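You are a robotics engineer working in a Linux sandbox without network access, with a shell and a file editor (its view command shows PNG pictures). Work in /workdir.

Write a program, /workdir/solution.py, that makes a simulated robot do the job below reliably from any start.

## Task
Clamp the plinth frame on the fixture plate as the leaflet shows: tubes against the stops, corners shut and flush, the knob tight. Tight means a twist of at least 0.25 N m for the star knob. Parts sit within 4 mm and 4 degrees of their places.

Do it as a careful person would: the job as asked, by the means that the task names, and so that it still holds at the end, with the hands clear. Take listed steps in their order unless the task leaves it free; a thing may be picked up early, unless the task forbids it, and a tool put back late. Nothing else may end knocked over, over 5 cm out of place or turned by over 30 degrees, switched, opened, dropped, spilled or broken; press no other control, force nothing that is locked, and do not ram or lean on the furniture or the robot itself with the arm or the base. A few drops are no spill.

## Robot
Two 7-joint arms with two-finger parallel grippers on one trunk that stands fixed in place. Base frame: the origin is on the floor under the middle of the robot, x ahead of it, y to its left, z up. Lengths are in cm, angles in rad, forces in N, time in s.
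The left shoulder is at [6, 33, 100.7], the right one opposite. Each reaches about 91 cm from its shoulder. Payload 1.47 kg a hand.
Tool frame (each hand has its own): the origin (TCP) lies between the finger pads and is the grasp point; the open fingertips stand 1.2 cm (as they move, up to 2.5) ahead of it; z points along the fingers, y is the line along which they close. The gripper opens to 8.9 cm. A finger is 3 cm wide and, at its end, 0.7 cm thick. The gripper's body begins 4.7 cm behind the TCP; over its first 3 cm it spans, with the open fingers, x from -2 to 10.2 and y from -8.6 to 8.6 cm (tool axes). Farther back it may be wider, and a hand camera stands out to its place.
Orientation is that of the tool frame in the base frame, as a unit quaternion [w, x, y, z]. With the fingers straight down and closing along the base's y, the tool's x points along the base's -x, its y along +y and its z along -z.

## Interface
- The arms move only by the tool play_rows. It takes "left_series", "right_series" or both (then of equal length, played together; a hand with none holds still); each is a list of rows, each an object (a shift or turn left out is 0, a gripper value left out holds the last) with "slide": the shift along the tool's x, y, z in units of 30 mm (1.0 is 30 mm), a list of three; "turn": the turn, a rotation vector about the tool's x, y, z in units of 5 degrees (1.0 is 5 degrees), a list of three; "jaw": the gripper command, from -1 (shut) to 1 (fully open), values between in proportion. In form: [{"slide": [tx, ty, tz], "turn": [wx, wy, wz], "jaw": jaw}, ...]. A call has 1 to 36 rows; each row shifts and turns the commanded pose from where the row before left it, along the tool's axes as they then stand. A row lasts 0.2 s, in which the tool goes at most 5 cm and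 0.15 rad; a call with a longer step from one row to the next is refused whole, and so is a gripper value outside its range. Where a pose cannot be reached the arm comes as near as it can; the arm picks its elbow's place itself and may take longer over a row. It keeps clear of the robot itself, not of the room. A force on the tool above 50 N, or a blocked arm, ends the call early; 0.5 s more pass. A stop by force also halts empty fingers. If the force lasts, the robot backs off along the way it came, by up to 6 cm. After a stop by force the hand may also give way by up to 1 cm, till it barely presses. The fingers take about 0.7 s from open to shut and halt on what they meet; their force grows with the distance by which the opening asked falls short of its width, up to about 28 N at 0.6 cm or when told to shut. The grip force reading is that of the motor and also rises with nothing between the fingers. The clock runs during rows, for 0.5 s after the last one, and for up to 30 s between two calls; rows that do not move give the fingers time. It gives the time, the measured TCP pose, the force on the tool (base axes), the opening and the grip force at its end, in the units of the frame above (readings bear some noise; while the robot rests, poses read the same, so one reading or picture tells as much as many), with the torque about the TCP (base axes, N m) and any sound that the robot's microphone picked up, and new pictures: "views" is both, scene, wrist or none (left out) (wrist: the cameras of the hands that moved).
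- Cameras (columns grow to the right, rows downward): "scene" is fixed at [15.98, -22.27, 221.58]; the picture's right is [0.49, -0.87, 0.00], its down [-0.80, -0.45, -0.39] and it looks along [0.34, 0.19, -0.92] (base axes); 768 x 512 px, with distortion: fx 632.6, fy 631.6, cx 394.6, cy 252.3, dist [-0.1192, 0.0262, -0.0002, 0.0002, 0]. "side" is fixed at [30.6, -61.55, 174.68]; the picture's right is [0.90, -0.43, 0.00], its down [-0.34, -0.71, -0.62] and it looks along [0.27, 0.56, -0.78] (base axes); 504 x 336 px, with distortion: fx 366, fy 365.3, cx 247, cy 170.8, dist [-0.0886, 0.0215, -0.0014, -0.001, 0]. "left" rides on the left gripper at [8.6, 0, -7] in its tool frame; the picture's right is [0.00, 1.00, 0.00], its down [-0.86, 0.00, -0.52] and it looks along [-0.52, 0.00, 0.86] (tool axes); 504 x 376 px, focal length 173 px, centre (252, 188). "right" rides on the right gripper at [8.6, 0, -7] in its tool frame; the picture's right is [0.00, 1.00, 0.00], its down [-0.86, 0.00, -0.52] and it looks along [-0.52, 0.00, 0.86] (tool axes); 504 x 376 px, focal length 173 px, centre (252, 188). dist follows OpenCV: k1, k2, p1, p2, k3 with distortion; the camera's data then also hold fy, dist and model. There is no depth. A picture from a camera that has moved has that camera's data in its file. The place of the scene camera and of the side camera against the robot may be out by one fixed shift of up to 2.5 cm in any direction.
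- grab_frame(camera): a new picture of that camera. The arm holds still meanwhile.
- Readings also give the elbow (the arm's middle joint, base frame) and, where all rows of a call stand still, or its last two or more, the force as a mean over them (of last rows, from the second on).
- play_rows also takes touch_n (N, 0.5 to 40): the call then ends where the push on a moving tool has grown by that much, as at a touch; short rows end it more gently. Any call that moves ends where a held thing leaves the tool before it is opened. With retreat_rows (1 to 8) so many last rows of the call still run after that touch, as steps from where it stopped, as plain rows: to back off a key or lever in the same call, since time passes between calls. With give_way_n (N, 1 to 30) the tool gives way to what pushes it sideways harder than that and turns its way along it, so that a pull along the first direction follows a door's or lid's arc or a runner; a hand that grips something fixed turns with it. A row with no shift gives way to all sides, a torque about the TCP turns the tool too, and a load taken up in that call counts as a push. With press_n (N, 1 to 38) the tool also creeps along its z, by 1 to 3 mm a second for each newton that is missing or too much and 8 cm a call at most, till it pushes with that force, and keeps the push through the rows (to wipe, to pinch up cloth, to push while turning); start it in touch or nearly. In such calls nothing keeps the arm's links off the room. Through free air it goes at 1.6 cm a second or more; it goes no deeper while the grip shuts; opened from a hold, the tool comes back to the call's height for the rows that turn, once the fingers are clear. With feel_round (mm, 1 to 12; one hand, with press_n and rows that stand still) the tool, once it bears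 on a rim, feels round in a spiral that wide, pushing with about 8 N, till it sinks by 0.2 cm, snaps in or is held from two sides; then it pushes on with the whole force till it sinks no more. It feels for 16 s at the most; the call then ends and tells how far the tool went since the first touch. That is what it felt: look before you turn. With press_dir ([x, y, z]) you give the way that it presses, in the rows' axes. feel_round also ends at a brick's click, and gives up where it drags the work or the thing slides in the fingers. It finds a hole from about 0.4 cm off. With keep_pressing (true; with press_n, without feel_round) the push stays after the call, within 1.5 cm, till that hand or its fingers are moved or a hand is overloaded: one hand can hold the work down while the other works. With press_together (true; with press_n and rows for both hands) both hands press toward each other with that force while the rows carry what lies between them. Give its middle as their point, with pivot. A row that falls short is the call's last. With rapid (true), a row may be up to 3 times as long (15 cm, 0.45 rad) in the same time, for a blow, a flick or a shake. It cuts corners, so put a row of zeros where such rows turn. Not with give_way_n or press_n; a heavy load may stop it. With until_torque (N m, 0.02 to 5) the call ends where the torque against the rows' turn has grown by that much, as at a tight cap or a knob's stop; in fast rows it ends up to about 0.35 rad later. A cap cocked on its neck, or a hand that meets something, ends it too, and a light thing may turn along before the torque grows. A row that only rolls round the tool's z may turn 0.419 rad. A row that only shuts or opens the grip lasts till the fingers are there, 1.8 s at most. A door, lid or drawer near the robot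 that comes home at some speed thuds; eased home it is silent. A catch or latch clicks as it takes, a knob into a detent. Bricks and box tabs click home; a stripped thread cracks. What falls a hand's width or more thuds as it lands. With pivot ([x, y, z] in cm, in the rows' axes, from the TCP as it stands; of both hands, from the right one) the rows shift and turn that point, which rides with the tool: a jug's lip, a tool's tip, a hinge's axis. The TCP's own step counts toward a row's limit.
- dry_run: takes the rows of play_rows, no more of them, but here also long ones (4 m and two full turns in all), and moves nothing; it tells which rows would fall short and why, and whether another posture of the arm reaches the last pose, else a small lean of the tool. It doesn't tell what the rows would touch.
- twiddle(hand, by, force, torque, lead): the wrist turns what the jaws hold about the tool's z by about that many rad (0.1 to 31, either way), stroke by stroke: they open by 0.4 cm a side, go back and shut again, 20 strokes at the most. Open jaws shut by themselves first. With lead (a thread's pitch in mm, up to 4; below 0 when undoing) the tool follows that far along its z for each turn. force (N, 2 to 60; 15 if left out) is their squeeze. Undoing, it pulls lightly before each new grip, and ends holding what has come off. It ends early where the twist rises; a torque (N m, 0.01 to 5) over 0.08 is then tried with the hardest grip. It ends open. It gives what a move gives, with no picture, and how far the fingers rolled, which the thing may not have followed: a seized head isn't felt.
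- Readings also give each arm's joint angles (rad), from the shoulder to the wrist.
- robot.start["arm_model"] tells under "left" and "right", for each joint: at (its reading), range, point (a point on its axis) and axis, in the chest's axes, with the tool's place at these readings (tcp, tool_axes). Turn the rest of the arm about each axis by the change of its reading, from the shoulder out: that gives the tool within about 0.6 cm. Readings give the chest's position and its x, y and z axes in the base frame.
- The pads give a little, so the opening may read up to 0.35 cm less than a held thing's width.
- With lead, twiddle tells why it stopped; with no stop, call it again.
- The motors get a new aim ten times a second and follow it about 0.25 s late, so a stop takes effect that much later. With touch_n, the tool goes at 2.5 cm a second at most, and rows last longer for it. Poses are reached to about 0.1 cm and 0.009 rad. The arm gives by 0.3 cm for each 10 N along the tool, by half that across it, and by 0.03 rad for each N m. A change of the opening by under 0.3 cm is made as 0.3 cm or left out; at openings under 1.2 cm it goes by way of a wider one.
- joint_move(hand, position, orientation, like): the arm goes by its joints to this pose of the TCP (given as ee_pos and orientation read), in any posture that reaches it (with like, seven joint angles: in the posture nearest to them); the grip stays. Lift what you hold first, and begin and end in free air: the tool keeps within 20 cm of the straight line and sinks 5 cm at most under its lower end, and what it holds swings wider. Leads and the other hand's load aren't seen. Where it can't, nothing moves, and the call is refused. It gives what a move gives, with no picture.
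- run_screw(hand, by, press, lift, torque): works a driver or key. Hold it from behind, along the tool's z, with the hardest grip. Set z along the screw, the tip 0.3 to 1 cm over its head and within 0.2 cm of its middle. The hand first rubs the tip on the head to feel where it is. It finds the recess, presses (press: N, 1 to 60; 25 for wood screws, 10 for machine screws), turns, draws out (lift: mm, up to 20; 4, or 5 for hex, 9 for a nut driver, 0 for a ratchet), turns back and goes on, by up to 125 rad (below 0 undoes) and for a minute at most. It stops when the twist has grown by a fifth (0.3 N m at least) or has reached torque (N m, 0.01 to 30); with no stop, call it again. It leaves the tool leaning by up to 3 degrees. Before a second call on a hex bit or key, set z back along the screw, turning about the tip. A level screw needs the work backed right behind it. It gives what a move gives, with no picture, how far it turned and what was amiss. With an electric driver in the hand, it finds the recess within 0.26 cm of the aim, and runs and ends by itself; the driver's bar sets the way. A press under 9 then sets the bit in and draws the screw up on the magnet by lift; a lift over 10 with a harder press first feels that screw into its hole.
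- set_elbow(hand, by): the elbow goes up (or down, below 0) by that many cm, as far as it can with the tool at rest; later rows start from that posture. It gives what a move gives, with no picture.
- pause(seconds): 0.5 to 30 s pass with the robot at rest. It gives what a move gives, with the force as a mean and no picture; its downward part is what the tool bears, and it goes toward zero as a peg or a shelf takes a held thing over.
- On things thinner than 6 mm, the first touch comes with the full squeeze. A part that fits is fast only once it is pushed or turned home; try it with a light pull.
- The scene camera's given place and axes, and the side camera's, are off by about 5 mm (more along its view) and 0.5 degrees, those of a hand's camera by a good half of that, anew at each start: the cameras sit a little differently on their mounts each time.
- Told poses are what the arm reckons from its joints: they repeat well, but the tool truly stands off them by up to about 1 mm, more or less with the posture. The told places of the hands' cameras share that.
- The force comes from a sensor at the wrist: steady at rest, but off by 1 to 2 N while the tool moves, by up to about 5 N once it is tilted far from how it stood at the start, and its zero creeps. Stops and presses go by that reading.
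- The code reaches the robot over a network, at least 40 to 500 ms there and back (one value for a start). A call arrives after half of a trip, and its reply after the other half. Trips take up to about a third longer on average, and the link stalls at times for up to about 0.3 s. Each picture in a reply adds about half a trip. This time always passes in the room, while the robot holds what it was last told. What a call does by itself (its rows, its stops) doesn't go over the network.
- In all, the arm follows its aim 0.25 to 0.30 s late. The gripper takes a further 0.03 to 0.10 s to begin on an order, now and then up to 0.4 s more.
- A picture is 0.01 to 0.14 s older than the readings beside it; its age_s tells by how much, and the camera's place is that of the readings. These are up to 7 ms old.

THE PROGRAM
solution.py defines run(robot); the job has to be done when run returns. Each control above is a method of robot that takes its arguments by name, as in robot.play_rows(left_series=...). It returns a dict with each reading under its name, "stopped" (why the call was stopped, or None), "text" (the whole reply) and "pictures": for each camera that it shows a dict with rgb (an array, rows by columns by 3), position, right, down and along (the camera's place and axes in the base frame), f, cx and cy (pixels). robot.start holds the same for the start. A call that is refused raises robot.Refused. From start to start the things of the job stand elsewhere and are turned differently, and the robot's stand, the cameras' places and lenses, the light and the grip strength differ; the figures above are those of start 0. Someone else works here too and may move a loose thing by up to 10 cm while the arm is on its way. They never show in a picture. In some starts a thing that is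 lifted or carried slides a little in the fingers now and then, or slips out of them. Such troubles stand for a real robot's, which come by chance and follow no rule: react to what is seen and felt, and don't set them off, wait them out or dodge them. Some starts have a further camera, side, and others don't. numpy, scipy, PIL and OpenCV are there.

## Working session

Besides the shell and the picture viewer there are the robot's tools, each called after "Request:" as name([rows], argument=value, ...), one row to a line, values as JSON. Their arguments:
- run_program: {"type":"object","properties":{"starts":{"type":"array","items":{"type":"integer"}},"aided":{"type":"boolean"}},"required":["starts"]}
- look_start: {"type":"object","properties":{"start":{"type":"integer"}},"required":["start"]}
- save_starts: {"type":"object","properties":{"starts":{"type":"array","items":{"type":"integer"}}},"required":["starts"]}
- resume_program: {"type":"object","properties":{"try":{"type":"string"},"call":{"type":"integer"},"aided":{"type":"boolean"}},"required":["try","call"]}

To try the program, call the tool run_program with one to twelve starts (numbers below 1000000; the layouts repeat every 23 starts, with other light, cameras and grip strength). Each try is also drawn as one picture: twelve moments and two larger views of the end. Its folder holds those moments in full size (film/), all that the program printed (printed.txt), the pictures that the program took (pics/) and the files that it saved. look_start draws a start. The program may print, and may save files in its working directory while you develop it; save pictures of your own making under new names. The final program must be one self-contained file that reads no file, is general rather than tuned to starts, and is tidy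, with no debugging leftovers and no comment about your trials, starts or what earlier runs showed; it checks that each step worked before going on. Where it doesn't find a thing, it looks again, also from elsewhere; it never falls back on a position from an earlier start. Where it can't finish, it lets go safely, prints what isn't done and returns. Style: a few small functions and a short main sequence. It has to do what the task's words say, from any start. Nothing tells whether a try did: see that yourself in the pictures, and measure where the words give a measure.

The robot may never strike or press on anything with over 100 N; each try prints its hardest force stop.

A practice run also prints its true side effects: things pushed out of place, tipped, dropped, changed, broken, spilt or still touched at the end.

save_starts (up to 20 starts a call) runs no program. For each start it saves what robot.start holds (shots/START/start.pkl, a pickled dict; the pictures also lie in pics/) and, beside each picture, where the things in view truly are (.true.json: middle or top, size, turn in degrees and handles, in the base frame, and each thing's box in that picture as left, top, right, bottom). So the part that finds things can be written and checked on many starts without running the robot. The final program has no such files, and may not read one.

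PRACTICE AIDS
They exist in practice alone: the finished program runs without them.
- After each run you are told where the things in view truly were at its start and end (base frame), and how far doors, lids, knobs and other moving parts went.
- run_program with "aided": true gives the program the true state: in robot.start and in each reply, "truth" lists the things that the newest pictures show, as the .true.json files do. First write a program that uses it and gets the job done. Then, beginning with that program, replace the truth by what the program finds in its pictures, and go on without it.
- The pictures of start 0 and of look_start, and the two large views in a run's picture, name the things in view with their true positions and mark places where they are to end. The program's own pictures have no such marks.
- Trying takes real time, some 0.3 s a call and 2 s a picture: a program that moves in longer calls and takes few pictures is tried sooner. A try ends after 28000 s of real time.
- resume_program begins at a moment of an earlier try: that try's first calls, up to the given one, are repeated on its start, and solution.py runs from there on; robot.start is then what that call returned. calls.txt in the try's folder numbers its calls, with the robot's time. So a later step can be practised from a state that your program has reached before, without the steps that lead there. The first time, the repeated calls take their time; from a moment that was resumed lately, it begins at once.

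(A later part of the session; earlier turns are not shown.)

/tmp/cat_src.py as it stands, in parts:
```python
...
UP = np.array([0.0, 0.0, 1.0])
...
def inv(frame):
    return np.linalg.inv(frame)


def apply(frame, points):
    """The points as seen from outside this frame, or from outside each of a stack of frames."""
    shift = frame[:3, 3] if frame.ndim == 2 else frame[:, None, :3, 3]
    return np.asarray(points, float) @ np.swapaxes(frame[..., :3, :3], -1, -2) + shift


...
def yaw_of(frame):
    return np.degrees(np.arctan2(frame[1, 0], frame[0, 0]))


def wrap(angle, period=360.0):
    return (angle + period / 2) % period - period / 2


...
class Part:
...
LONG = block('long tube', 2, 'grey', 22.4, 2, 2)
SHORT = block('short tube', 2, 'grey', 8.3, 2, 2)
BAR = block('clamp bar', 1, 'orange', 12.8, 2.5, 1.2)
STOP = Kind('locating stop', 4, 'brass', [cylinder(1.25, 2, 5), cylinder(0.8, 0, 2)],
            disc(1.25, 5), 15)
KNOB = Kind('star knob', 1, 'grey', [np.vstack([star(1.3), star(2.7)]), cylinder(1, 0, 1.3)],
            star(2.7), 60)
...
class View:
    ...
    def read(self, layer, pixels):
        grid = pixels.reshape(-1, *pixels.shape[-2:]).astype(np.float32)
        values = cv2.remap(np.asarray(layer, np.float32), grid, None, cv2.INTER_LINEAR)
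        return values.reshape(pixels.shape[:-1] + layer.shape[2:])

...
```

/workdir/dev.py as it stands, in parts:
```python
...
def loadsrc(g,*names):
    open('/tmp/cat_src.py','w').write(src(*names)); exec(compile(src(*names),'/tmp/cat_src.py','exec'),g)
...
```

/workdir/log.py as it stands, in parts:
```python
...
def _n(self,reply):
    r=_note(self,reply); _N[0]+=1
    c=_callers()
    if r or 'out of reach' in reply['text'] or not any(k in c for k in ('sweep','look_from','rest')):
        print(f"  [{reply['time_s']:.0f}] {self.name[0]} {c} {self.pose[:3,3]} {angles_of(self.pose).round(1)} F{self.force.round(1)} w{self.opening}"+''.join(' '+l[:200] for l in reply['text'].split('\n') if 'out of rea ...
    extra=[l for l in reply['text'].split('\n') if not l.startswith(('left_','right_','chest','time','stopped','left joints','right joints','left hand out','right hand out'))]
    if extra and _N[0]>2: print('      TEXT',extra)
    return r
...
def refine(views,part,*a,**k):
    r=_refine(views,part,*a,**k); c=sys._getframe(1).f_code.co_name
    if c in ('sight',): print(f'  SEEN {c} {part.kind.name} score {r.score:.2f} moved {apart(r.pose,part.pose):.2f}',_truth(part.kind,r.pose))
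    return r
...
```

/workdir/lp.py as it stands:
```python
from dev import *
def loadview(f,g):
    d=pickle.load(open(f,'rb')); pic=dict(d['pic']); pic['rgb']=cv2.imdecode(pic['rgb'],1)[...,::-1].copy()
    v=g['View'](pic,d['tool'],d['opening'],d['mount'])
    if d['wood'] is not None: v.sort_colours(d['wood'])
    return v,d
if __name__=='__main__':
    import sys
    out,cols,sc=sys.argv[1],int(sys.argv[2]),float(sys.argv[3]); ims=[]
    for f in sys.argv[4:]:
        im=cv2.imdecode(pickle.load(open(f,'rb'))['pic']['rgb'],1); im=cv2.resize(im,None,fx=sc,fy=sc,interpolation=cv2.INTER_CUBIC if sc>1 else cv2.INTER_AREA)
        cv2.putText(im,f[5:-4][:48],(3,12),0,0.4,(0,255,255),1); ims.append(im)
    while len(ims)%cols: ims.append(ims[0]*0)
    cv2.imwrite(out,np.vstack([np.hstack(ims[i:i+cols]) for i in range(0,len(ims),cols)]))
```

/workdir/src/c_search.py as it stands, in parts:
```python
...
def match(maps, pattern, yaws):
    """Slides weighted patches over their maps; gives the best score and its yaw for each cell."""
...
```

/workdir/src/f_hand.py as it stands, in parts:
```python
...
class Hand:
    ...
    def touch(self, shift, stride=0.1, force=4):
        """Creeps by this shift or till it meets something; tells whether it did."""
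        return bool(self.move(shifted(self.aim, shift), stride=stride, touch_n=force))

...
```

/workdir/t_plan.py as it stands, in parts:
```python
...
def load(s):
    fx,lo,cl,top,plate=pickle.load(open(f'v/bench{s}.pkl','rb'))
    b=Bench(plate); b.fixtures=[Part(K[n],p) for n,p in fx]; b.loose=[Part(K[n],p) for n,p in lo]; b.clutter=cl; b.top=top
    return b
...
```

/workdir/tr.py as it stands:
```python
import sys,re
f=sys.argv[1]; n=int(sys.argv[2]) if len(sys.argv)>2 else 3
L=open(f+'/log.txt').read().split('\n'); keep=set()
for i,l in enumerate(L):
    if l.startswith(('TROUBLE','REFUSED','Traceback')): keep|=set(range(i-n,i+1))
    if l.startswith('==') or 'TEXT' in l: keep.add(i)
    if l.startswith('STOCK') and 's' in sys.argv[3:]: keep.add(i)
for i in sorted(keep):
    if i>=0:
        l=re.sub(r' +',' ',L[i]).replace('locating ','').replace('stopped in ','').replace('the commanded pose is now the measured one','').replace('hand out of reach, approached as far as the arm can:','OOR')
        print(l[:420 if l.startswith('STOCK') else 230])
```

```bash
cd /workdir && for s in 14 17; do echo "#### $s"; python3 tr.py runs/015_start$s 3 | cut -c1-190; done; grep -n "back tube cost" -A22 runs/015_start0/log.txt | cut -c1-170 | sed 's/  */ /g'
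```

```text
#### 14
== fit stop back right stop cost 0.2 right at [ 66.1 -31.6 79.1] [-0. 10. -0.] w2.5
== fit stop back left stop cost 1.5 right at [ 71.6 -13.6 79.3] [15. 20. -0.] w2.5
== fit stop left stop cost 1.3 right at [ 73.9 -20.9 79.7] [15. 20. -0.] w2.5
== set_aside stop cost 9.9 right at [ 80.8 -27.1 77.2] [12. 30. -0.] w2.5
== fit stop right stop cost 0.0 right at [45. -1.8 78.9] [45. -0. -0.] w2.5
 [248] r fit.take.approach.grip [ 56.01 -41.95 96.94] [-0. -0.2 -0.2] F[0. 0.3 0.4] w3.67
 [252] r fit.take.approach.travel [45.09 -1.74 85.92] [44.8 -0.1 0. ] F[ 0.2 0.5 -0.1] w3.67
 SEEN sight stop score 0.54 moved 0.99 err [0.7 0.45 1.2 ] 0.0 tilt 90
TROUBLE the stop is no longer where it was
== fit stop right stop cost 5.6 right at [45.2 0.5 77.4] [ 91. -33. -0.] w2.5
== fit long tube back tube cost 0.6 left at [72.6 30.8 76.8] [-2. -0. -0.] w2.0
== fit short tube left tube cost 0.5 left at [65.7 35.6 76.8] [12. -0. -0.] w2.0
 [482] l fit.go [59.29 16.35 81.2 ] [ 0.1 -0.2 -0.2] F[-0.5 -2.4 -0.7] w1.99
 [483] l fit.lay_tube.go [59.13 16.14 81.37] [-0.1 -0.2 -0.3] F[ 0. -1.2 -0.2] w1.99 STOP row 1 (left hand): the force on the tool passed its limit at 50 N (the readings are from after the s
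 TEXT ['stops so far: 1, the hardest at 50 N']
TROUBLE the left hand did not get there: row 1 (left hand): the force on the tool passed its limit at 50 N (the readings are from after the stop); 
 TEXT ['stops so far: 1, the hardest at 50 N']
 TEXT ['stops so far: 1, the hardest at 50 N']
 TEXT ['stops so far: 1, the hardest at 50 N']
 TEXT ['stops so far: 1, the hardest at 50 N']
 TEXT ['stops so far: 1, the hardest at 50 N']
 TEXT ['stops so far: 1, the hardest at 50 N']
 TEXT ['stops so far: 1, the hardest at 50 N']
 TEXT ['stops so far: 1, the hardest at 50 N']
 TEXT ['stops so far: 1, the hardest at 50 N']
 TEXT ['stops so far: 1, the hardest at 50 N']
 TEXT ['stops so far: 1, the hardest at 50 N']
 TEXT ['stops so far: 1, the hardest at 50 N']
 TEXT ['stops so far: 1, the hardest at 50 N']
 TEXT ['stops so far: 1, the hardest at 50 N']
 TEXT ['stops so far: 1, the hardest at 50 N']
 TEXT ['stops so far: 1, the hardest at 50 N']
 TEXT ['stops so far: 1, the hardest at 50 N']
 TEXT ['stops so far: 1, the hardest at 50 N']
 TEXT ['stops so far: 1, the hardest at 50 N']
 TEXT ['stops so far: 1, the hardest at 50 N']
 TEXT ['stops so far: 1, the hardest at 50 N']
 TEXT ['stops so far: 1, the hardest at 50 N']
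== fit short tube left tube cost 0.5 left at [43.8 -0.1 76.8] [-44. -0. -0.] w2.0
 TEXT ['stops so far: 1, the hardest at 50 N']
 TEXT ['stops so far: 1, the hardest at 50 N']
 TEXT ['stops so far: 1, the hardest at 50 N']
 TEXT ['stops so far: 1, the hardest at 50 N']
 TEXT ['stops so far: 1, the hardest at 50 N']
 TEXT ['stops so far: 1, the hardest at 50 N']
 TEXT ['stops so far: 1, the hardest at 50 N']
 TEXT ['stops so far: 1, the hardest at 50 N']
 TEXT ['stops so far: 1, the hardest at 50 N']
 TEXT ['stops so far: 1, the hardest at 50 N']
 TEXT ['stops so far: 1, the hardest at 50 N']
 TEXT ['stops so far: 1, the hardest at 50 N']
 TEXT ['stops so far: 1, the hardest at 50 N']
 TEXT ['stops so far: 1, the hardest at 50 N']
 TEXT ['stops so far: 1, the hardest at 50 N']
 TEXT ['stops so far: 1, the hardest at 50 N']
 TEXT ['stops so far: 1, the hardest at 50 N']
 TEXT ['stops so far: 1, the hardest at 50 N']
 TEXT ['stops so far: 1, the hardest at 50 N']
 TEXT ['stops so far: 1, the hardest at 50 N']
 TEXT ['stops so far: 1, the hardest at 50 N']
 TEXT ['stops so far: 1, the hardest at 50 N']
 TEXT ['stops so far: 1, the hardest at 50 N']
 TEXT ['stops so far: 1, the hardest at 50 N']
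 TEXT ['stops so far: 1, the hardest at 50 N']
 TEXT ['stops so far: 1, the hardest at 50 N']
 TEXT ['stops so far: 1, the hardest at 50 N']
 TEXT ['stops so far: 1, the hardest at 50 N']
 TEXT ['stops so far: 1, the hardest at 50 N']
 TEXT ['stops so far: 1, the hardest at 50 N']
 TEXT ['stops so far: 1, the hardest at 50 N']
 TEXT ['stops so far: 1, the hardest at 50 N']
 TEXT ['stops so far: 1, the hardest at 50 N']
 TEXT ['stops so far: 1, the hardest at 50 N']
 TEXT ['stops so far: 1, the hardest at 50 N']
 TEXT ['stops so far: 1, the hardest at 50 N']
 TEXT ['stops so far: 1, the hardest at 50 N']
 TEXT ['stops so far: 1, the hardest at 50 N']
 TEXT ['stops so far: 1, the hardest at 50 N']
 TEXT ['stops so far: 1, the hardest at 50 N']
 TEXT ['stops so far: 1, the hardest at 50 N']
 TEXT ['stops so far: 1, the hardest at 50 N']
 TEXT ['stops so far: 1, the hardest at 50 N']
 TEXT ['stops so far: 1, the hardest at 50 N']
 TEXT ['stops so far: 1, the hardest at 50 N']
 TEXT ['stops so far: 1, the hardest at 50 N']
 TEXT ['stops so far: 1, the hardest at 50 N']
 TEXT ['stops so far: 1, the hardest at 50 N']
 TEXT ['stops so far: 1, the hardest at 50 N']
 TEXT ['stops so far: 1, the hardest at 50 N']
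 TEXT ['stops so far: 1, the hardest at 50 N']
 TEXT ['stops so far: 1, the hardest at 50 N']
 TEXT ['stops so far: 1, the hardest at 50 N']
 INSPECT left tube score 0.88 error 0.52 off [0.28 0.38] -0.7 | err [-0.12 0.03 0. ] -0.7 tilt 0
TROUBLE the left tube is not in its place
 TEXT ['stops so far: 1, the hardest at 50 N']
 TEXT ['stops so far: 1, the hardest at 50 N']
 TEXT ['stops so far: 1, the hardest at 50 N']
 TEXT ['stops so far: 1, the hardest at 50 N']
 TEXT ['stops so far: 1, the hardest at 50 N']
 TEXT ['stops so far: 1, the hardest at 50 N']
 TEXT ['stops so far: 1, the hardest at 50 N']
 TEXT ['stops so far: 1, the hardest at 50 N']
 TEXT ['stops so far: 1, the hardest at 50 N']
 TEXT ['stops so far: 1, the hardest at 50 N']
 TEXT ['stops so far: 1, the hardest at 50 N']
 TEXT ['stops so far: 1, the hardest at 50 N']
 TEXT ['stops so far: 1, the hardest at 50 N']
 TEXT ['stops so far: 1, the hardest at 50 N']
 TEXT ['stops so far: 1, the hardest at 50 N']
 TEXT ['stops so far: 1, the hardest at 50 N']
== fit short tube left tube cost 0.7 left at [42.8 34.9 76.8] [50. -0. -0.] w2.0
 TEXT ['stops so far: 1, the hardest at 50 N']
 TEXT ['stops so far: 1, the hardest at 50 N']
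 TEXT ['stops so far: 1, the hardest at 50 N']
 TEXT ['stops so far: 1, the hardest at 50 N']
 TEXT ['stops so far: 1, the hardest at 50 N']
 TEXT ['stops so far: 1, the hardest at 50 N']
 TEXT ['stops so far: 1, the hardest at 50 N']
 INHAND 083_l_fit short tube off(tool axes) [-0.17 0.02 -0. ] yaw 0.0 tilt 0
 [754] l fit.lay_tube.go [59.15 15.89 82.65] [ 0.3 0.3 -0.3] F[-4.7 1.4 18. ] w1.99
 TEXT ['stops so far: 1, the hardest at 50 N']
TROUBLE the left hand did not get there: out of reach
 TEXT ['stops so far: 1, the hardest at 50 N']
 TEXT ['stops so far: 1, the hardest at 50 N']
 TEXT ['stops so far: 1, the hardest at 50 N']
 TEXT ['stops so far: 1, the hardest at 50 N']
 TEXT ['stops so far: 1, the hardest at 50 N']
 TEXT ['stops so far: 1, the hardest at 50 N']
 TEXT ['stops so far: 1, the hardest at 50 N']
 TEXT ['stops so far: 1, the hardest at 50 N']
 TEXT ['stops so far: 1, the hardest at 50 N']
 TEXT ['stops so far: 1, the hardest at 50 N']
 TEXT ['stops so far: 1, the hardest at 50 N']
 TEXT ['stops so far: 1, the hardest at 50 N']
 TEXT ['stops so far: 1, the hardest at 50 N']
 TEXT ['stops so far: 1, the hardest at 50 N']
 TEXT ['stops so far: 1, the hardest at 50 N']
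 TEXT ['stops so far: 1, the hardest at 50 N']
 TEXT ['stops so far: 1, the hardest at 50 N']
 TEXT ['stops so far: 1, the hardest at 50 N']
 TEXT ['stops so far: 1, the hardest at 50 N']
 TEXT ['stops so far: 1, the hardest at 50 N']
 TEXT ['stops so far: 1, the hardest at 50 N']
 TEXT ['stops so far: 1, the hardest at 50 N']
 TEXT ['stops so far: 1, the hardest at 50 N']
== fit short tube left tube cost 0.5 left at [43.7 7.7 76.8] [-45. -0. -0.] w2.0
 TEXT ['stops so far: 1, the hardest at 50 N']
 TEXT ['stops so far: 1, the hardest at 50 N']
 TEXT ['stops so far: 1, the hardest at 50 N']
 TEXT ['stops so far: 1, the hardest at 50 N']
 TEXT ['stops so far: 1, the hardest at 50 N']
 TEXT ['stops so far: 1, the hardest at 50 N']
 TEXT ['stops so far: 1, the hardest at 50 N']
 INHAND 096_l_fit short tube off(tool axes) [ 0.07 0.07 -0.04] yaw 0.0 tilt 0
 [852] l fit.lay_tube.go [59.08 15.79 82.7 ] [ 0.3 0.3 -0.2] F[-4.4 1.7 17.5] w1.99
 TEXT ['stops so far: 1, the hardest at 50 N']
TROUBLE the left hand did not get there: out of reach
 TEXT ['stops so far: 1, the hardest at 50 N']
 TEXT ['stops so far: 1, the hardest at 50 N']
 TEXT ['stops so far: 1, the hardest at 50 N']
 TEXT ['stops so far: 1, the hardest at 50 N']
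 TEXT ['stops so far: 1, the hardest at 50 N']
 TEXT ['stops so far: 1, the hardest at 50 N']
 TEXT ['stops so far: 1, the hardest at 50 N']
 TEXT ['stops so far: 1, the hardest at 50 N']
 TEXT ['stops so far: 1, the hardest at 50 N']
 TEXT ['stops so far: 1, the hardest at 50 N']
 TEXT ['stops so far: 1, the hardest at 50 N']
 TEXT ['stops so far: 1, the hardest at 50 N']
 TEXT ['stops so far: 1, the hardest at 50 N']
 TEXT ['stops so far: 1, the hardest at 50 N']
 TEXT ['stops so far: 1, the hardest at 50 N']
 TEXT ['stops so far: 1, the hardest at 50 N']
 TEXT ['stops so far: 1, the hardest at 50 N']
 TEXT ['stops so far: 1, the hardest at 50 N']
 TEXT ['stops so far: 1, the hardest at 50 N']
 TEXT ['stops so far: 1, the hardest at 50 N']
 TEXT ['stops so far: 1, the hardest at 50 N']
 TEXT ['stops so far: 1, the hardest at 50 N']
#### 17
== fit stop back right stop cost 0.2 right at [ 66.6 -17.9 79.5] [15. 10. -0.] w2.5
== fit stop back left stop cost 1.5 right at [ 60.3 -30.2 79.3] [-0. 20. -0.] w2.5
 TEXT ['the right tool went since the first touch: [0.09, 0.05, -0.02]']
== fit stop left stop cost 1.3 right at [ 66.4 -23.7 79.7] [15. 20. -0.] w2.5
 TEXT ['the right tool went since the first touch: [-0.11, -0.1, -0.05]']
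== fit stop right stop cost 1.3 right at [ 81.7 -21.7 79.3] [15. 20. -0.] w2.5
 TEXT ['the right tool went since the first touch: [0.01, -0.05, -0.03]']
== fit long tube back tube cost 0.9 left at [55.5 30.7 77.1] [15. 10. -0.] w2.0
== fit short tube left tube cost 0.8 left at [55.5 41.2 77.1] [-2. 10. -0.] w2.0
 SEEN sight short tube score 0.93 moved 0.04 err [ 0.02 -0.23 0. ] -0.7 tilt 0
 [341] l fit.take.approach.go [55.48 41.2 80.15] [-2.6 10.1 -0.1] F[ 0.1 -0.1 -0.5] w3.2
 SEEN sight short tube score 0.00 moved 0.86 err [-4.26 9.52 0. ] -3.2 tilt 0
TROUBLE the short tube is no longer where it was
== fit short tube left tube cost 0.5 left at [60. 32.3 76.8] [-3. -0. -0.] w2.0
== drag short tube cost 7.2 left at [86.4 40.2 78.9] [ 0. 30. -0.] w0.0
 [530] l drag [86.76 40.3 78.77] [-0.2 30.4 -0.1] F[-1.2 0.4 5.6] w0.0
 [535] l drag [73.95 33.13 78.79] [-0.6 31. 0.3] F[2.7 1.9 6.5] w0.0
 [537] l drag.go [73.52 32.98 80.93] [-0.5 30.2 0.3] F[ 0.2 0.3 -1.1] w0.0
TROUBLE the left hand did not get there: out of reach
== fit short tube right tube cost 1.0 left at [72.7 34.9 76.8] [-56. -0. -0.] w2.0
 [606] l fit.take.pick_up.grip [72.89 34.79 76.73] [-55.9 0.1 -0.2] F[ 0.1 -0.5 -0.2] w2.0
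 [608] l fit.take.go [72.89 34.77 79.8 ] [-55.9 0.1 -0.2] F[-0.2 -0.2 -0.4] w2.0
 [608] l fit.travel [72.89 34.79 80.5 ] [-55.9 0.1 -0.2] F[-0.1 -0.2 -0.9] w0.0 STOP row 1 (left hand): the held thing left the tool
TROUBLE the left hand did not get there: row 1 (left hand): the held thing left the tool; 
== fit short tube right tube cost 1.0 left at [72.2 34.6 77.1] [-50. 10. -0.] w2.0
 [687] l fit.travel [58.45 -3.85 85.79] [-0.1 9.9 0.2] F[-0.5 -0.3 -1.6] w2.0
 INHAND 080_l_fit short tube off(tool axes) [-0. 0.05 0.13] yaw 0.0 tilt 2
 [689] l fit.lay_tube.go [58.63 -4.04 82.31] [-0.2 11.1 -0.2] F[-1. -0.3 5.9] w2.0
TROUBLE the left hand did not get there: out of reach
== fit short tube right tube cost 0.6 left at [43. 30. 76.8] [ 0. -0. -0.] w2.0
 [774] l fit.travel [58.79 -3.91 85.69] [-0.1 0.3 0. ] F[-0.2 0. -1.5] w2.0
 INHAND 093_l_fit short tube off(tool axes) [-0. 0.09 -0.01] yaw 0.0 tilt 0
 [776] l fit.lay_tube.go [59.09 -4.09 82.14] [-0.1 1.5 -0.3] F[-0.4 0.3 7.1] w2.0
TROUBLE the left hand did not get there: out of reach
102:== fit long tube back tube cost 0.9 left at [59.2 35.1 77.1] [-5. 10. -0.] w2.0
103- [351] l fit.take.approach.grip [55.99 41.92 97.08] [ 0. -0.1 0.3] F[-0.1 0.2 0. ] w3.16
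104- [353] l fit.take.approach.travel [58.66 35.14 84.04] [-5.3 9.9 0.2] F[0. 0.4 0.3] w3.16
105- SEEN sight long tube score 0.94 moved 0.09 err [-0.18 -0.26 0. ] -0.5 tilt 0
106- [355] l fit.take.approach.go [59.12 35.12 80.2 ] [-5.3 10. 0.3] F[0. 0.1 0.4] w3.16
107- SEEN sight long tube score 0.93 moved 0.06 err [-0.15 -0.21 0. ] -0.5 tilt 0
108- [357] l fit.take.pick_up [59.11 35.15 77.07] [-5.2 9.9 0.2] F[-0.1 0.2 0.2] w3.16
109- [358] l fit.take.pick_up.grip [59.11 35.14 77.08] [-5.3 9.9 0.3] F[-0.8 0.2 1.1] w2.01
110- [359] l fit.take.go [59.12 35.11 80.01] [-5.3 9.7 0.3] F[-0.2 0.2 -2. ] w2.01
111- [364] l fit.travel [66.11 6.26 85.83] [-90.3 9.8 0.1] F[ 0.1 0.1 -2.3] w2.01
112- INHAND 057_l_fit long tube off(tool axes) [ 0.03 -0.09 -0.02] yaw -90.0 tilt 0
113- [366] l fit.lay_tube.go [66.1 6.18 81.74] [-90.3 9.9 0.2] F[-0.1 0.4 -1.7] w2.01
114- [368] l fit.lay_tube.touch [66.12 6.22 81.1 ] [-90.3 10. 0.1] F[ 0. 0. -0.9] w2.01 STOP stopped in row 12 (left hand): touch's lin
115- [369] l fit.lay_tube.go [66.09 6.2 81.24] [-90.3 9.8 0.1] F[ 0.1 0.2 -1.6] w2.01
116- [373] l fit.lay_tube.touch [66.72 6.2 81.22] [-89.9 9.8 0.1] F[-1.5 0.5 -1.5] w2.01 STOP stopped in row 17 (left hand): touch's lin
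117- [375] l fit.lay_tube.touch [66.68 6.16 81.11] [-90.2 9.9 0. ] F[-0.6 0.5 -1.3] w2.01 STOP stopped in row 6 (left hand): touch's line
118- [376] l fit.let_go.grip [66.69 6.16 81.13] [-90.2 9.9 0. ] F[-0.1 0.3 0.4] w3.23
119- [378] l fit.let_go.go [66.71 6.23 86.08] [-90.1 9.8 0.1] F[0. 0.5 0. ] w3.23
120- [380] l fit.inspect.inspect.travel [66.69 6.22 89. ] [-90.3 9.9 0.2] F[0. 0.2 0.2] w3.23
121- [381] l fit.inspect.inspect.grip [66.69 6.22 89.01] [-90.3 9.9 0.2] F[0.1 0.3 0.3] w8.87
122- INSPECT back tube score 0.93 error 0.25 off [-0.03 -0.23] -0.3 | err [-0.08 0.07 0. ] -0.3 tilt 0
123- [387] l fit.grip [50.64 5.79 90.52] [ 0.1 30.9 0.1] F[0.2 0.4 0.2] w3.2
124- [392] l fit.travel [66.58 6. 84.41] [-90.1 9.8 -0.1] F[0.1 0.4 0.4] w3.2
```

```bash
cd /workdir && sed -i "s/'left hand out','right hand out'))\]/'left hand out','right hand out','stops so far'))]/" log.py && cat > sh.py <<'E'
import sys,re
L=[l for l in open(sys.argv[1]+'/log.txt').read().split('\n') if 'stops so far' not in l]
pat=sys.argv[2]; n=int(sys.argv[3]); k=int(sys.argv[4]) if len(sys.argv)>4 else 0; skip=int(sys.argv[5]) if len(sys.argv)>5 else 0
i=[i for i,l in enumerate(L) if pat in l][k]
for l in L[i+skip:i+n]:
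    l=re.sub(r' +',' ',l).replace('fit.','').replace('take.','').replace('approach.','').replace('inspect.inspect','inspect').replace('[ ','[').replace(' ]',']')
    print(re.sub(r'STOP stopped in row.*touch.*','TOUCH',l)[:150])
E
python3 sh.py runs/015_start0 "back tube cost" 46 0 20; echo; python3 sh.py runs/015_start14 "back tube cost" 52 0 9
```

```text
 INSPECT back tube score 0.93 error 0.25 off [-0.03 -0.23] -0.3 | err [-0.08 0.07 0.] -0.3 tilt 0
 [387] l grip [50.64 5.79 90.52] [0.1 30.9 0.1] F[0.2 0.4 0.2] w3.2
 [392] l travel [66.58 6. 84.41] [-90.1 9.8 -0.1] F[0.1 0.4 0.4] w3.2
 [395] l pick_up [66.56 6.02 80.96] [-89.9 9.8 -0.1] F[-0.1 0.3 0.3] w3.2
 [396] l pick_up.grip [66.58 6.02 80.98] [-89.9 9.8 -0.1] F[0.1 0.4 0.5] w2.01
 [397] l go [66.56 6.03 81.39] [-89.9 9.8 -0.1] F[-0.3 0.4 -1.9] w2.01
 [397] l lay_tube.go [66.03 6.17 81.73] [-90.1 9.8 -0.1] F[-0.1 0.3 -1.9] w2.01
 [401] l lay_tube.touch [66.14 6.25 80.98] [-89.9 9.8 -0.1] F[-0.1 0.5 -1.4] w2.01 TOUCH
 [401] l lay_tube.go [66.13 6.2 81.14] [-89.9 9.8 -0.1] F[-0.1 0.5 -1.6] w2.01
 [406] l lay_tube.touch [66.72 6.22 81.16] [-89.9 9.8 -0.1] F[-1.3 0.4 -1.3] w2.01 TOUCH
 [408] l lay_tube.touch [66.72 6.24 80.99] [-89.9 9.8 -0.1] F[-0.1 0.4 -1.4] w2.01 TOUCH
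 [409] l let_go.grip [66.73 6.23 81.02] [-89.9 9.8 -0.1] F[-0.2 0.3 0.2] w3.23
 [410] l let_go.go [66.78 6.31 85.98] [-89.9 9.8 -0.1] F[0.1 0.3 0.] w3.23
 [412] l inspect.travel [66.73 6.23 88.96] [-89.9 9.8 -0.1] F[-0.1 0.3 0.1] w3.23
 [413] l inspect.grip [66.72 6.24 88.94] [-89.9 9.8 -0.1] F[-0.1 0.4 0.2] w8.87
 INSPECT back tube score 0.93 error 0.06 off [-0.02 -0.03] -0.2 | err [-0.07 -0.03 0.] -0.2 tilt 0
== fit short tube left tube cost 0.7 left at [54.3 40.2 77.1] [9. 10. -0.] w2.0
 [421] l grip [50.55 5.81 90.48] [-0.4 30.9 -0.] F[0.2 0.6 0.5] w3.2
 [424] l travel [53.95 40.12 83.96] [9. 9.9 0.] F[0. 0.1 0.1] w3.2
 SEEN sight short tube score 0.92 moved 0.06 err [-0.11 -0.16 0.] -0.5 tilt 0
 [426] l go [54.31 40.26 80.23] [8.3 9.9 0.1] F[-0.2 0.5 0.3] w3.2
 SEEN sight short tube score 0.88 moved 0.02 err [-0.11 -0.19 0.] -0.1 tilt 0
 [428] l pick_up [54.37 40.21 77.02] [8.3 9.9 0.1] F[-0.3 0.2 0.2] w3.2
 [429] l pick_up.grip [54.35 40.23 77.02] [8.4 10. 0.1] F[-0.2 0.3 0.2] w2.01
 [430] l go [54.29 40.21 79.98] [8.3 9.9 0.1] F[-0.1 0.4 -0.7] w2.01
 [434] l travel [58.35 15.53 86.] [-0.2 10. -0.4] F[-0.1 0.2 -0.5] w2.01

 [370] l travel [66.27 4.85 85.67] [-89.7 -0.4 0.1] F[-0.1 0.1 -1.9] w1.99
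 INHAND 048_l_fit long tube off(tool axes) [0.06 -0.03 0.06] yaw -90.0 tilt 1
 [373] l lay_tube.go [66.21 4.9 81.4] [-89.7 -0.4 0.1] F[0. 0. -2.] w1.99
 [376] l lay_tube.touch [66.23 4.93 80.82] [-89.6 0.1 0.1] F[-0.1 0.2 -1.1] w1.99 TOUCH
 [377] l lay_tube.go [66.16 4.98 80.99] [-89.7 -0.4 0.4] F[0.1 0.1 -1.9] w1.99
 [381] l lay_tube.touch [66.79 4.89 81.] [-90. -0.3 0.] F[-1. 0.1 -2.2] w1.99 TOUCH
 [384] l lay_tube.touch [66.8 4.95 80.85] [-90. -0.2 0.] F[-0.4 0.2 -1.5] w1.99 TOUCH
 [385] l let_go.grip [66.81 4.94 80.88] [-90. -0.3 0.] F[-0.3 0.1 -0.1] w3.15
 [386] l let_go.go [66.78 4.95 85.78] [-90. -0.3 0.] F[0. 0.2 -0.2] w3.15
 [388] l inspect.travel [66.75 4.96 88.97] [-90. -0.3 0.] F[0. 0. 0.2] w3.15
 [390] l inspect.grip [66.75 4.96 88.96] [-90. -0.3 0.] F[-0.2 0.1 0.1] w8.89
 INSPECT back tube score 0.94 error 0.15 off [-0.02 0.15] -0.1 | err [-0.07 0.05 0.] -0.1 tilt 0
 [397] l grip [50.67 6.02 90.49] [-0.3 31.2 0.3] F[0.1 0.2 -0.1] w3.15
 [403] l travel [66.64 5.1 84.34] [-89.8 -0.2 0.] F[-0.1 0. 0.2] w3.18
 [405] l pick_up [66.68 5.1 80.79] [-89.8 -0.2 0.] F[0. 0. 0.1] w3.15
 [406] l pick_up.grip [66.68 5.11 80.8] [-89.8 -0.2 0.] F[-0.2 0.5 0.4] w1.99
 [407] l go [66.65 5.11 81.22] [-89.8 -0.1 -0.1] F[-0.1 0.1 -2.] w1.99
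 [408] l lay_tube.go [66.15 4.89 81.51] [-89.8 -0.1 -0.1] F[-0.2 0.3 -2.3] w1.99
 [412] l lay_tube.touch [66.23 4.93 80.78] [-89.8 -0.1 -0.1] F[-0.3 0.1 -1.5] w1.99 TOUCH
 [413] l lay_tube.go [66.23 4.91 80.97] [-89.8 -0.2 0.] F[0. 0.2 -1.8] w1.99
 [417] l lay_tube.touch [66.79 4.89 80.93] [-89.9 -0.2 0.] F[-1.3 0.2 -1.6] w1.99 TOUCH
 [419] l lay_tube.touch [66.76 4.94 80.8] [-89.8 -0.1 -0.1] F[-0.6 0.4 -1.7] w1.99 TOUCH
 [420] l let_go.grip [66.77 4.91 80.83] [-89.8 -0.2 0.] F[-0.1 0.3 0.2] w3.15
 [422] l let_go.go [66.77 4.87 85.78] [-89.8 -0.2 0.] F[-0.2 0.3 -0.1] w3.15
 [424] l inspect.travel [66.78 4.88 88.95] [-89.8 -0.1 -0.1] F[-0.2 0.1 0.] w3.15
 [425] l inspect.grip [66.78 4.89 88.98] [-89.8 -0.1 -0.1] F[0. 0.4 0.] w8.89
 INSPECT back tube score 0.93 error 0.07 off [-0.03 -0.05] -0.1 | err [-0.08 0.05 0.] -0.1 tilt 0
== fit short tube left tube cost 0.5 left at [65.7 35.6 76.8] [12. -0. -0.] w2.0
 [433] l grip [50.67 6.14 90.5] [-0.6 31.5 0.3] F[0.1 0. -0.1] w3.25
 [436] l travel [65.84 35.57 83.89] [11.4 0.3 -0.] F[0.1 0.1 0.3] w3.25
 SEEN sight short tube score 0.95 moved 0.08 err [-0.03 0.12 0.] -0.9 tilt 0
 [438] l go [65.86 35.6 80.01] [11.4 0.3 -0.] F[0.1 -0.1 0.4] w3.25
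 SEEN sight short tube score 0.90 moved 0.04 err [0.01 0.13 0.] -0.6 tilt 0
 [441] l pick_up [65.89 35.62 76.86] [10.9 0.3 -0.] F[0. 0.3 0.2] w3.25
 [442] l pick_up.grip [65.89 35.62 76.89] [10.9 0.3 -0.] F[0.3 0.3 0.3] w1.99
 [443] l go [65.86 35.53 79.85] [10.8 0.2 -0.] F[-0.1 0. -0.6] w1.99
 [447] l travel [58.74 15.82 85.74] [-0.3 0.3 0.2] F[0. 0. -0.3] w1.99
 INHAND 053_l_fit short tube off(tool axes) [-0.05 0.01 0.03] yaw 0.0 tilt 0
 [448] l lay_tube.go [58.79 15.93 81.57] [-0.3 0.3 0.2] F[0. 0. -0.5] w1.99
 [451] l lay_tube.touch [58.88 15.92 80.89] [-0.3 0.3 0.2] F[0.2 0.1 0.7] w1.99 TOUCH
 [452] l lay_tube.go [58.86 15.93 81.04] [-0.3 0.3 0.2] F[-0.1 0.1 -0.7] w1.99
 [456] l lay_tube.touch [58.82 16.36 81.02] [-0.7 0.5 0.] F[0.2 -3.3 -0.6] w1.99
 [457] l lay_tube.go [58.85 16.35 81.02] [-0.6 0.5 0.] F[-0.7 -2.3 0.2] w1.99
```

```bash
cd /workdir && python3 sh.py runs/015_start14 "left tube cost" 34 0 15; echo; python3 sh.py runs/015_start0 "left tube cost" 38 0 10
```

```text
 [457] l lay_tube.go [58.85 16.35 81.02] [-0.6 0.5 0.] F[-0.7 -2.3 0.2] w1.99
 [462] l lay_tube.touch [59.51 16.34 80.99] [-0.5 0.5 0.1] F[-0.6 -1.4 -0.4] w1.99 TOUCH
 [464] l lay_tube.touch [59.51 16.35 80.89] [-0.5 0.5 0.1] F[-0.5 -1.4 0.1] w1.99 TOUCH
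 [465] l let_go.grip [59.56 16.43 80.88] [-0.5 0.5 0.1] F[-0.2 0. 0.4] w3.25
 [467] l let_go.go [59.51 16.47 85.95] [-0.5 0.5 0.1] F[-0.1 0.2 0.] w3.25
 [468] l inspect.travel [59.52 16.43 88.99] [-0.5 0.5 0.1] F[-0.1 0.1 0.2] w3.25
 [470] l inspect.grip [59.52 16.44 88.99] [-0. 0.3 0.1] F[0. 0. 0.4] w8.89
 INSPECT left tube score 0.93 error 0.12 off [0.02 0.05] -0.9 | err [-0.08 0. 0.] 0.1 tilt 0
 [475] l grip [50.73 6.05 90.51] [0.3 30.9 -0.1] F[0. 0.1 0.3] w3.25
 [478] l travel [59.32 16.38 84.25] [0.3 -0.2 -0.1] F[0.1 0. 0.2] w3.25
 [480] l pick_up [59.33 16.42 80.76] [0.3 -0.2 -0.1] F[0. 0.1 0.3] w3.25
 [481] l pick_up.grip [59.3 16.32 80.76] [0.1 -0.2 -0.2] F[-0.5 -2.4 0.5] w1.99
 [482] l go [59.29 16.35 81.2] [0.1 -0.2 -0.2] F[-0.5 -2.4 -0.7] w1.99
 [483] l lay_tube.go [59.13 16.14 81.37] [-0.1 -0.2 -0.3] F[0. -1.2 -0.2] w1.99 STOP stopped in row 1 (left hand): the force on the tool passed its li
TROUBLE the left hand did not get there: stopped in row 1 (left hand): the force on the tool passed its limit at 50 N (the readings are from after the
 [487] l put_away.travel [43.98 -0.23 81.7] [-44.8 -0. 0.1] F[0.1 0.1 -0.5] w1.99
 [494] l put_away.touch [44. -0.28 76.75] [-44.8 0.4 0.] F[0. 0.3 0.8] w1.99 TOUCH
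 [495] l put_away.let_go.grip [43.96 -0.25 76.75] [-44.8 -0.1 -0.] F[-0.3 0.3 0.2] w3.25
 [496] l put_away.let_go.go [43.96 -0.27 81.77] [-44.8 -0.1 -0.] F[0.2 0.1 0.3] w3.25

 INHAND 062_l_fit short tube off(tool axes) [0.12 -0.1 -0.04] yaw 180.0 tilt 0
 [435] l lay_tube.go [58.31 15.59 81.76] [-0.2 10. -0.4] F[0. 0.4 -0.6] w2.01
 [438] l lay_tube.touch [58.33 15.55 81.03] [-0.2 10. -0.4] F[0. 0.4 0.5] w2.01 TOUCH
 [439] l lay_tube.go [58.31 15.56 81.22] [-0.2 10. -0.4] F[0. 0.3 -0.5] w2.01
 [443] l lay_tube.touch [58.28 16.25 81.15] [-0.3 10. -0.4] F[-0.1 0. -0.5] w2.01
 [444] l lay_tube.go [58.28 16.25 81.15] [-0.3 10. -0.4] F[-0.1 0. -0.4] w2.01
 [448] l lay_tube.touch [58.96 16.29 81.14] [-0.3 10.1 -0.4] F[-0.1 -0.6 -0.2] w2.01 TOUCH
 [450] l lay_tube.touch [58.97 16.26 81.04] [-0.3 10. -0.3] F[0.3 0.2 0.3] w2.01 TOUCH
 [451] l let_go.grip [58.96 16.29 81.02] [-0.3 10. -0.3] F[0. 0.5 0.1] w3.2
 [452] l let_go.go [58.91 16.25 86.02] [-0.3 9.9 0.] F[0.2 0.5 -0.1] w3.2
 [454] l inspect.travel [58.95 16.26 89.] [-0.4 9.9 0.1] F[0. 0.5 0.1] w3.2
 [455] l inspect.grip [58.95 16.26 88.99] [-0.4 9.9 0.1] F[0.1 0.6 0.1] w8.87
 INSPECT left tube score 0.92 error 0.19 off [0.13 0.03] -1.3 | err [0.03 -0.02 0.] -1.3 tilt 0
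 [459] l grip [50.54 5.77 90.46] [-0.1 31. 0.4] F[0. 0.6 0.3] w3.2
 [462] l travel [58.97 16.15 84.49] [-0.1 10.1 0.4] F[-0.1 0.4 0.2] w3.2
 [464] l pick_up [58.98 16.06 81.01] [-0.1 10.1 0.4] F[0.1 0.5 0.2] w3.2
 [465] l pick_up.grip [58.95 16.04 81.08] [-0.1 10.1 0.4] F[0. 0.5 0.4] w2.01
 [466] l go [58.92 16.1 81.49] [-0.1 10. 0.4] F[0. 0.6 -0.7] w2.01
 [466] l lay_tube.go [58.37 15.6 81.83] [-0.1 10.1 0.4] F[0.2 0.5 -0.4] w2.01
 [469] l lay_tube.touch [58.34 15.61 81.09] [-0.1 10.1 0.4] F[0.2 0.4 0.6] w2.01 TOUCH
 [470] l lay_tube.go [58.28 15.57 81.26] [-0.1 10.1 0.4] F[0. 0.6 -0.6] w2.01
 [474] l lay_tube.touch [58.29 16.21 81.25] [-0.1 10.1 0.4] F[0.2 0. -0.5] w2.01
 [474] l lay_tube.go [58.29 16.21 81.25] [-0.1 10.1 0.4] F[0. 0.1 -0.5] w2.01
 [479] l lay_tube.touch [59.01 16.2 81.2] [-0.1 10.1 0.2] F[-0.3 -0.4 -0.6] w2.01 TOUCH
 [480] l lay_tube.touch [58.98 16.23 81.06] [-0. 10.1 0.3] F[0. 0.1 -0.5] w2.01 TOUCH
 [482] l let_go.grip [58.99 16.23 81.06] [-0. 10.1 0.3] F[0.1 0.5 0.1] w3.2
 [483] l let_go.go [58.95 16.3 86.08] [-0. 10.1 0.3] F[0. 0.5 0.1] w3.2
 [485] l inspect.travel [58.98 16.31 88.98] [-0. 10.1 0.3] F[-0.1 0.5 0.2] w3.2
```

```bash
cd /workdir && for d in runs/01[345]_start*; do python3 - $d <<'E'
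import sys,re
try: L=[l for l in open(sys.argv[1]+'/log.txt').read().split('\n') if 'stops so far' not in l]
except Exception: sys.exit()
n=0;t0=0;out=[]
for l in L:
    m=re.match(r'\s+\[(\d+)\] (\w) (\S+) (\[.*?\])',l)
    if l.startswith('=='): what=' '.join(l.split()[1:4])
    if m and m[3].endswith('pick_up.grip'): n+=1; t0=int(m[1])
    if 'left the tool' in l and m: out.append(f'SLIP#{n} {what} +{int(m[1])-t0}s {re.sub(" +"," ",m[4])}')
    if 'INHAND' in l:
        v=[float(x) for x in re.search(r'\[(.*?)\]',l)[1].split()]
        if max(map(abs,v))>0.3: out.append(f'slide#{n} {what} {v} {l.split("]")[1]}')
print(sys.argv[1][5:],n,'lifts;',' | '.join(out))
E
done; grep -h "lay_tube.touch" runs/015_start0/log.txt | head -2 | cut -c90-260; python3 - <<'E'
import pickle
s=pickle.load(open('/workdir/shots/0/start.pkl','rb'))
for a in ('left','right'): print([ [round(x,2) for x in j['range']] for j in s['arm_model'][a]['joints']] if 'joints' in s['arm_model'][a] else s['arm_model'][a].keys())
E
```

```text
014_start15 0 lifts; 
014_start3 0 lifts; slide#0 fit locating stop [-0.22, 0.04, 0.45]  yaw -38.0 tilt 1
014_start7 0 lifts; slide#0 fit locating stop [0.37, -0.05, 0.14]  yaw 96.0 tilt 0 | slide#0 fit short tube [-0.31, 0.03, 0.32]  yaw 180.0 tilt 2
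015_start0 12 lifts; SLIP#2 fit locating stop +1s [ 71.19 -23.07 82.58] | SLIP#3 fit locating stop +4s [65.94 -9.05 89.06]
015_start13 15 lifts; 
015_start14 14 lifts; slide#2 fit locating stop [-0.25, -0.05, 0.42]  yaw -9.0 tilt 1
015_start17 12 lifts; SLIP#10 fit short tube +2s [72.89 34.79 80.5 ]
015_start2 6 lifts; SLIP#4 set_aside locating stop +6s [ 47.5 -11.43 88.89] | slide#5 fit locating stop [-0.36, -0.03, 0.19]  yaw 49.0 tilt 0 | SLIP#6 fit locating stop +1s [68.23 47.32 82.22]
015_start22 10 lifts; 
015_start4 14 lifts; 
015_start6 4 lifts; SLIP#4 fit locating stop +3s [ 78.69 -22.34 88.99]
.01 STOP stopped in row 12 (left hand): touch's lin
.01 STOP stopped in row 17 (left hand): touch's lin
dict_keys(['at', 'range', 'point', 'axis', 'slides', 'tcp', 'tool_axes'])
dict_keys(['at', 'range', 'point', 'axis', 'slides', 'tcp', 'tool_axes'])
```

```bash
cd /workdir && python3 - <<'E'
import pickle,numpy as np
s=pickle.load(open('/workdir/shots/0/start.pkl','rb'))
for a in ('left','right'): print(np.round(s['arm_model'][a]['range'],2).tolist())
E
grep -h "lay_tube.touch" runs/015_start0/log.txt | head -1 | sed 's/.*STOP//'; grep -c . runs/015_start13/calls.txt; tail -22 runs/015_start13/calls.txt | cut -c1-100 | head -3; grep -n "joint_move" runs/015_start13/calls.txt | cut -c1-60
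cat > t_inhand.py <<'E'
from lp import *
loadsrc(globals(),'a','b','c','d','e')
K={k.name:k for k in (LONG,SHORT,BAR,STOP,KNOB)}
import collections; R=collections.defaultdict(list)
for f in sorted(glob.glob('runs/01[45]_start*/*_fit.pkl')):
    v,d=loadview(f,globals())
    if not d['exp'] or not d['truth']: continue
    k=K[d['exp'][0]]; exp=d['tool']@inv(d['exp'][1])
    ts=[t for t in d['truth'] if t['name']==k.name]
    if not ts: continue
    c=lambda fr: apply(fr,UP*k.height/2)
    t=min(ts,key=lambda t:np.linalg.norm(np.array(t['centre'])-c(exp)))
    p=refine([v],Part(k,exp),0.5)
    # the hand's offset against truth, from its plate estimate
    off=d['plate'][:3,3]-(61.5,round(d['plate'][1,3]),78)
    R[k.name].append((*(c(exp)-off-t['centre']),*(c(p.pose)-off-t['centre'])[:2],wrap(yaw_of(p.pose)-yaw_of(exp),k.period),p.score))
for k,r in R.items():
    r=np.array(r); print(k,len(r),'rms blind',np.sqrt((r[:,:3]**2).mean(0)),'max',abs(r[:,:3]).max(0),'| seen rms',np.sqrt((r[:,3:6]**2).mean(0)),'max',abs(r[:,3:6]).max(0),'score min/med',r[:,6].min().round(2),np.median(r[:,6]).round(2))
E
export OMP_NUM_THREADS=1 OPENBLAS_NUM_THREADS=1; python3 t_inhand.py; python3 lp.py v/m.png 3 0.8 runs/015_start22/*_fit.pkl
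```

```text
[[-3.05, 3.05], [-2.02, 2.06], [-3.05, 3.05], [-0.05, 3.16], [-3.05, 3.05], [-1.66, 3.11], [-3.05, 3.05]]
[[-3.05, 3.05], [-2.02, 2.06], [-3.05, 3.05], [-0.05, 3.16], [-3.05, 3.05], [-1.66, 3.11], [-3.05, 3.05]]
 stopped in row 12 (left hand): touch's lin
452
431 913.1 s play_rows
432 913.3 s grab_frame
433 917.2 s play_rows
1:1 3.6 s joint_move
2:2 7.5 s joint_move
19:19 43.1 s joint_move
55:55 135.2 s joint_move
124:124 272.3 s joint_move
156:156 350.9 s joint_move
304:304 672.1 s joint_move
445:445 943.0 s joint_move
locating stop 43 rms blind [0.11 0.09 0.24] max [0.28 0.21 0.65] | seen rms [0.16 0.12 0.  ] max [0.38 0.37 0.  ] score min/med 0.49 0.92
long tube 15 rms blind [0.12 0.14 0.14] max [0.25 0.27 0.46] | seen rms [0.07 0.41 0.27] max [0.15 1.1  0.64] score min/med 0.82 0.9
short tube 21 rms blind [0.13 0.12 0.16] max [0.26 0.22 0.37] | seen rms [0.12 0.05 0.61] max [0.23 0.12 1.54] score min/med 0.76 0.88
clamp bar 6 rms blind [0.1  0.07 0.13] max [0.16 0.09 0.22] | seen rms [0.13 0.03 0.19] max [0.3  0.05 0.37] score min/med 0.91 0.98
star knob 5 rms blind [0.1  0.1  0.08] max [0.14 0.18 0.13] | seen rms [0.1  0.16 0.72] max [0.14 0.25 1.14] score min/med 0.67 0.73
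```

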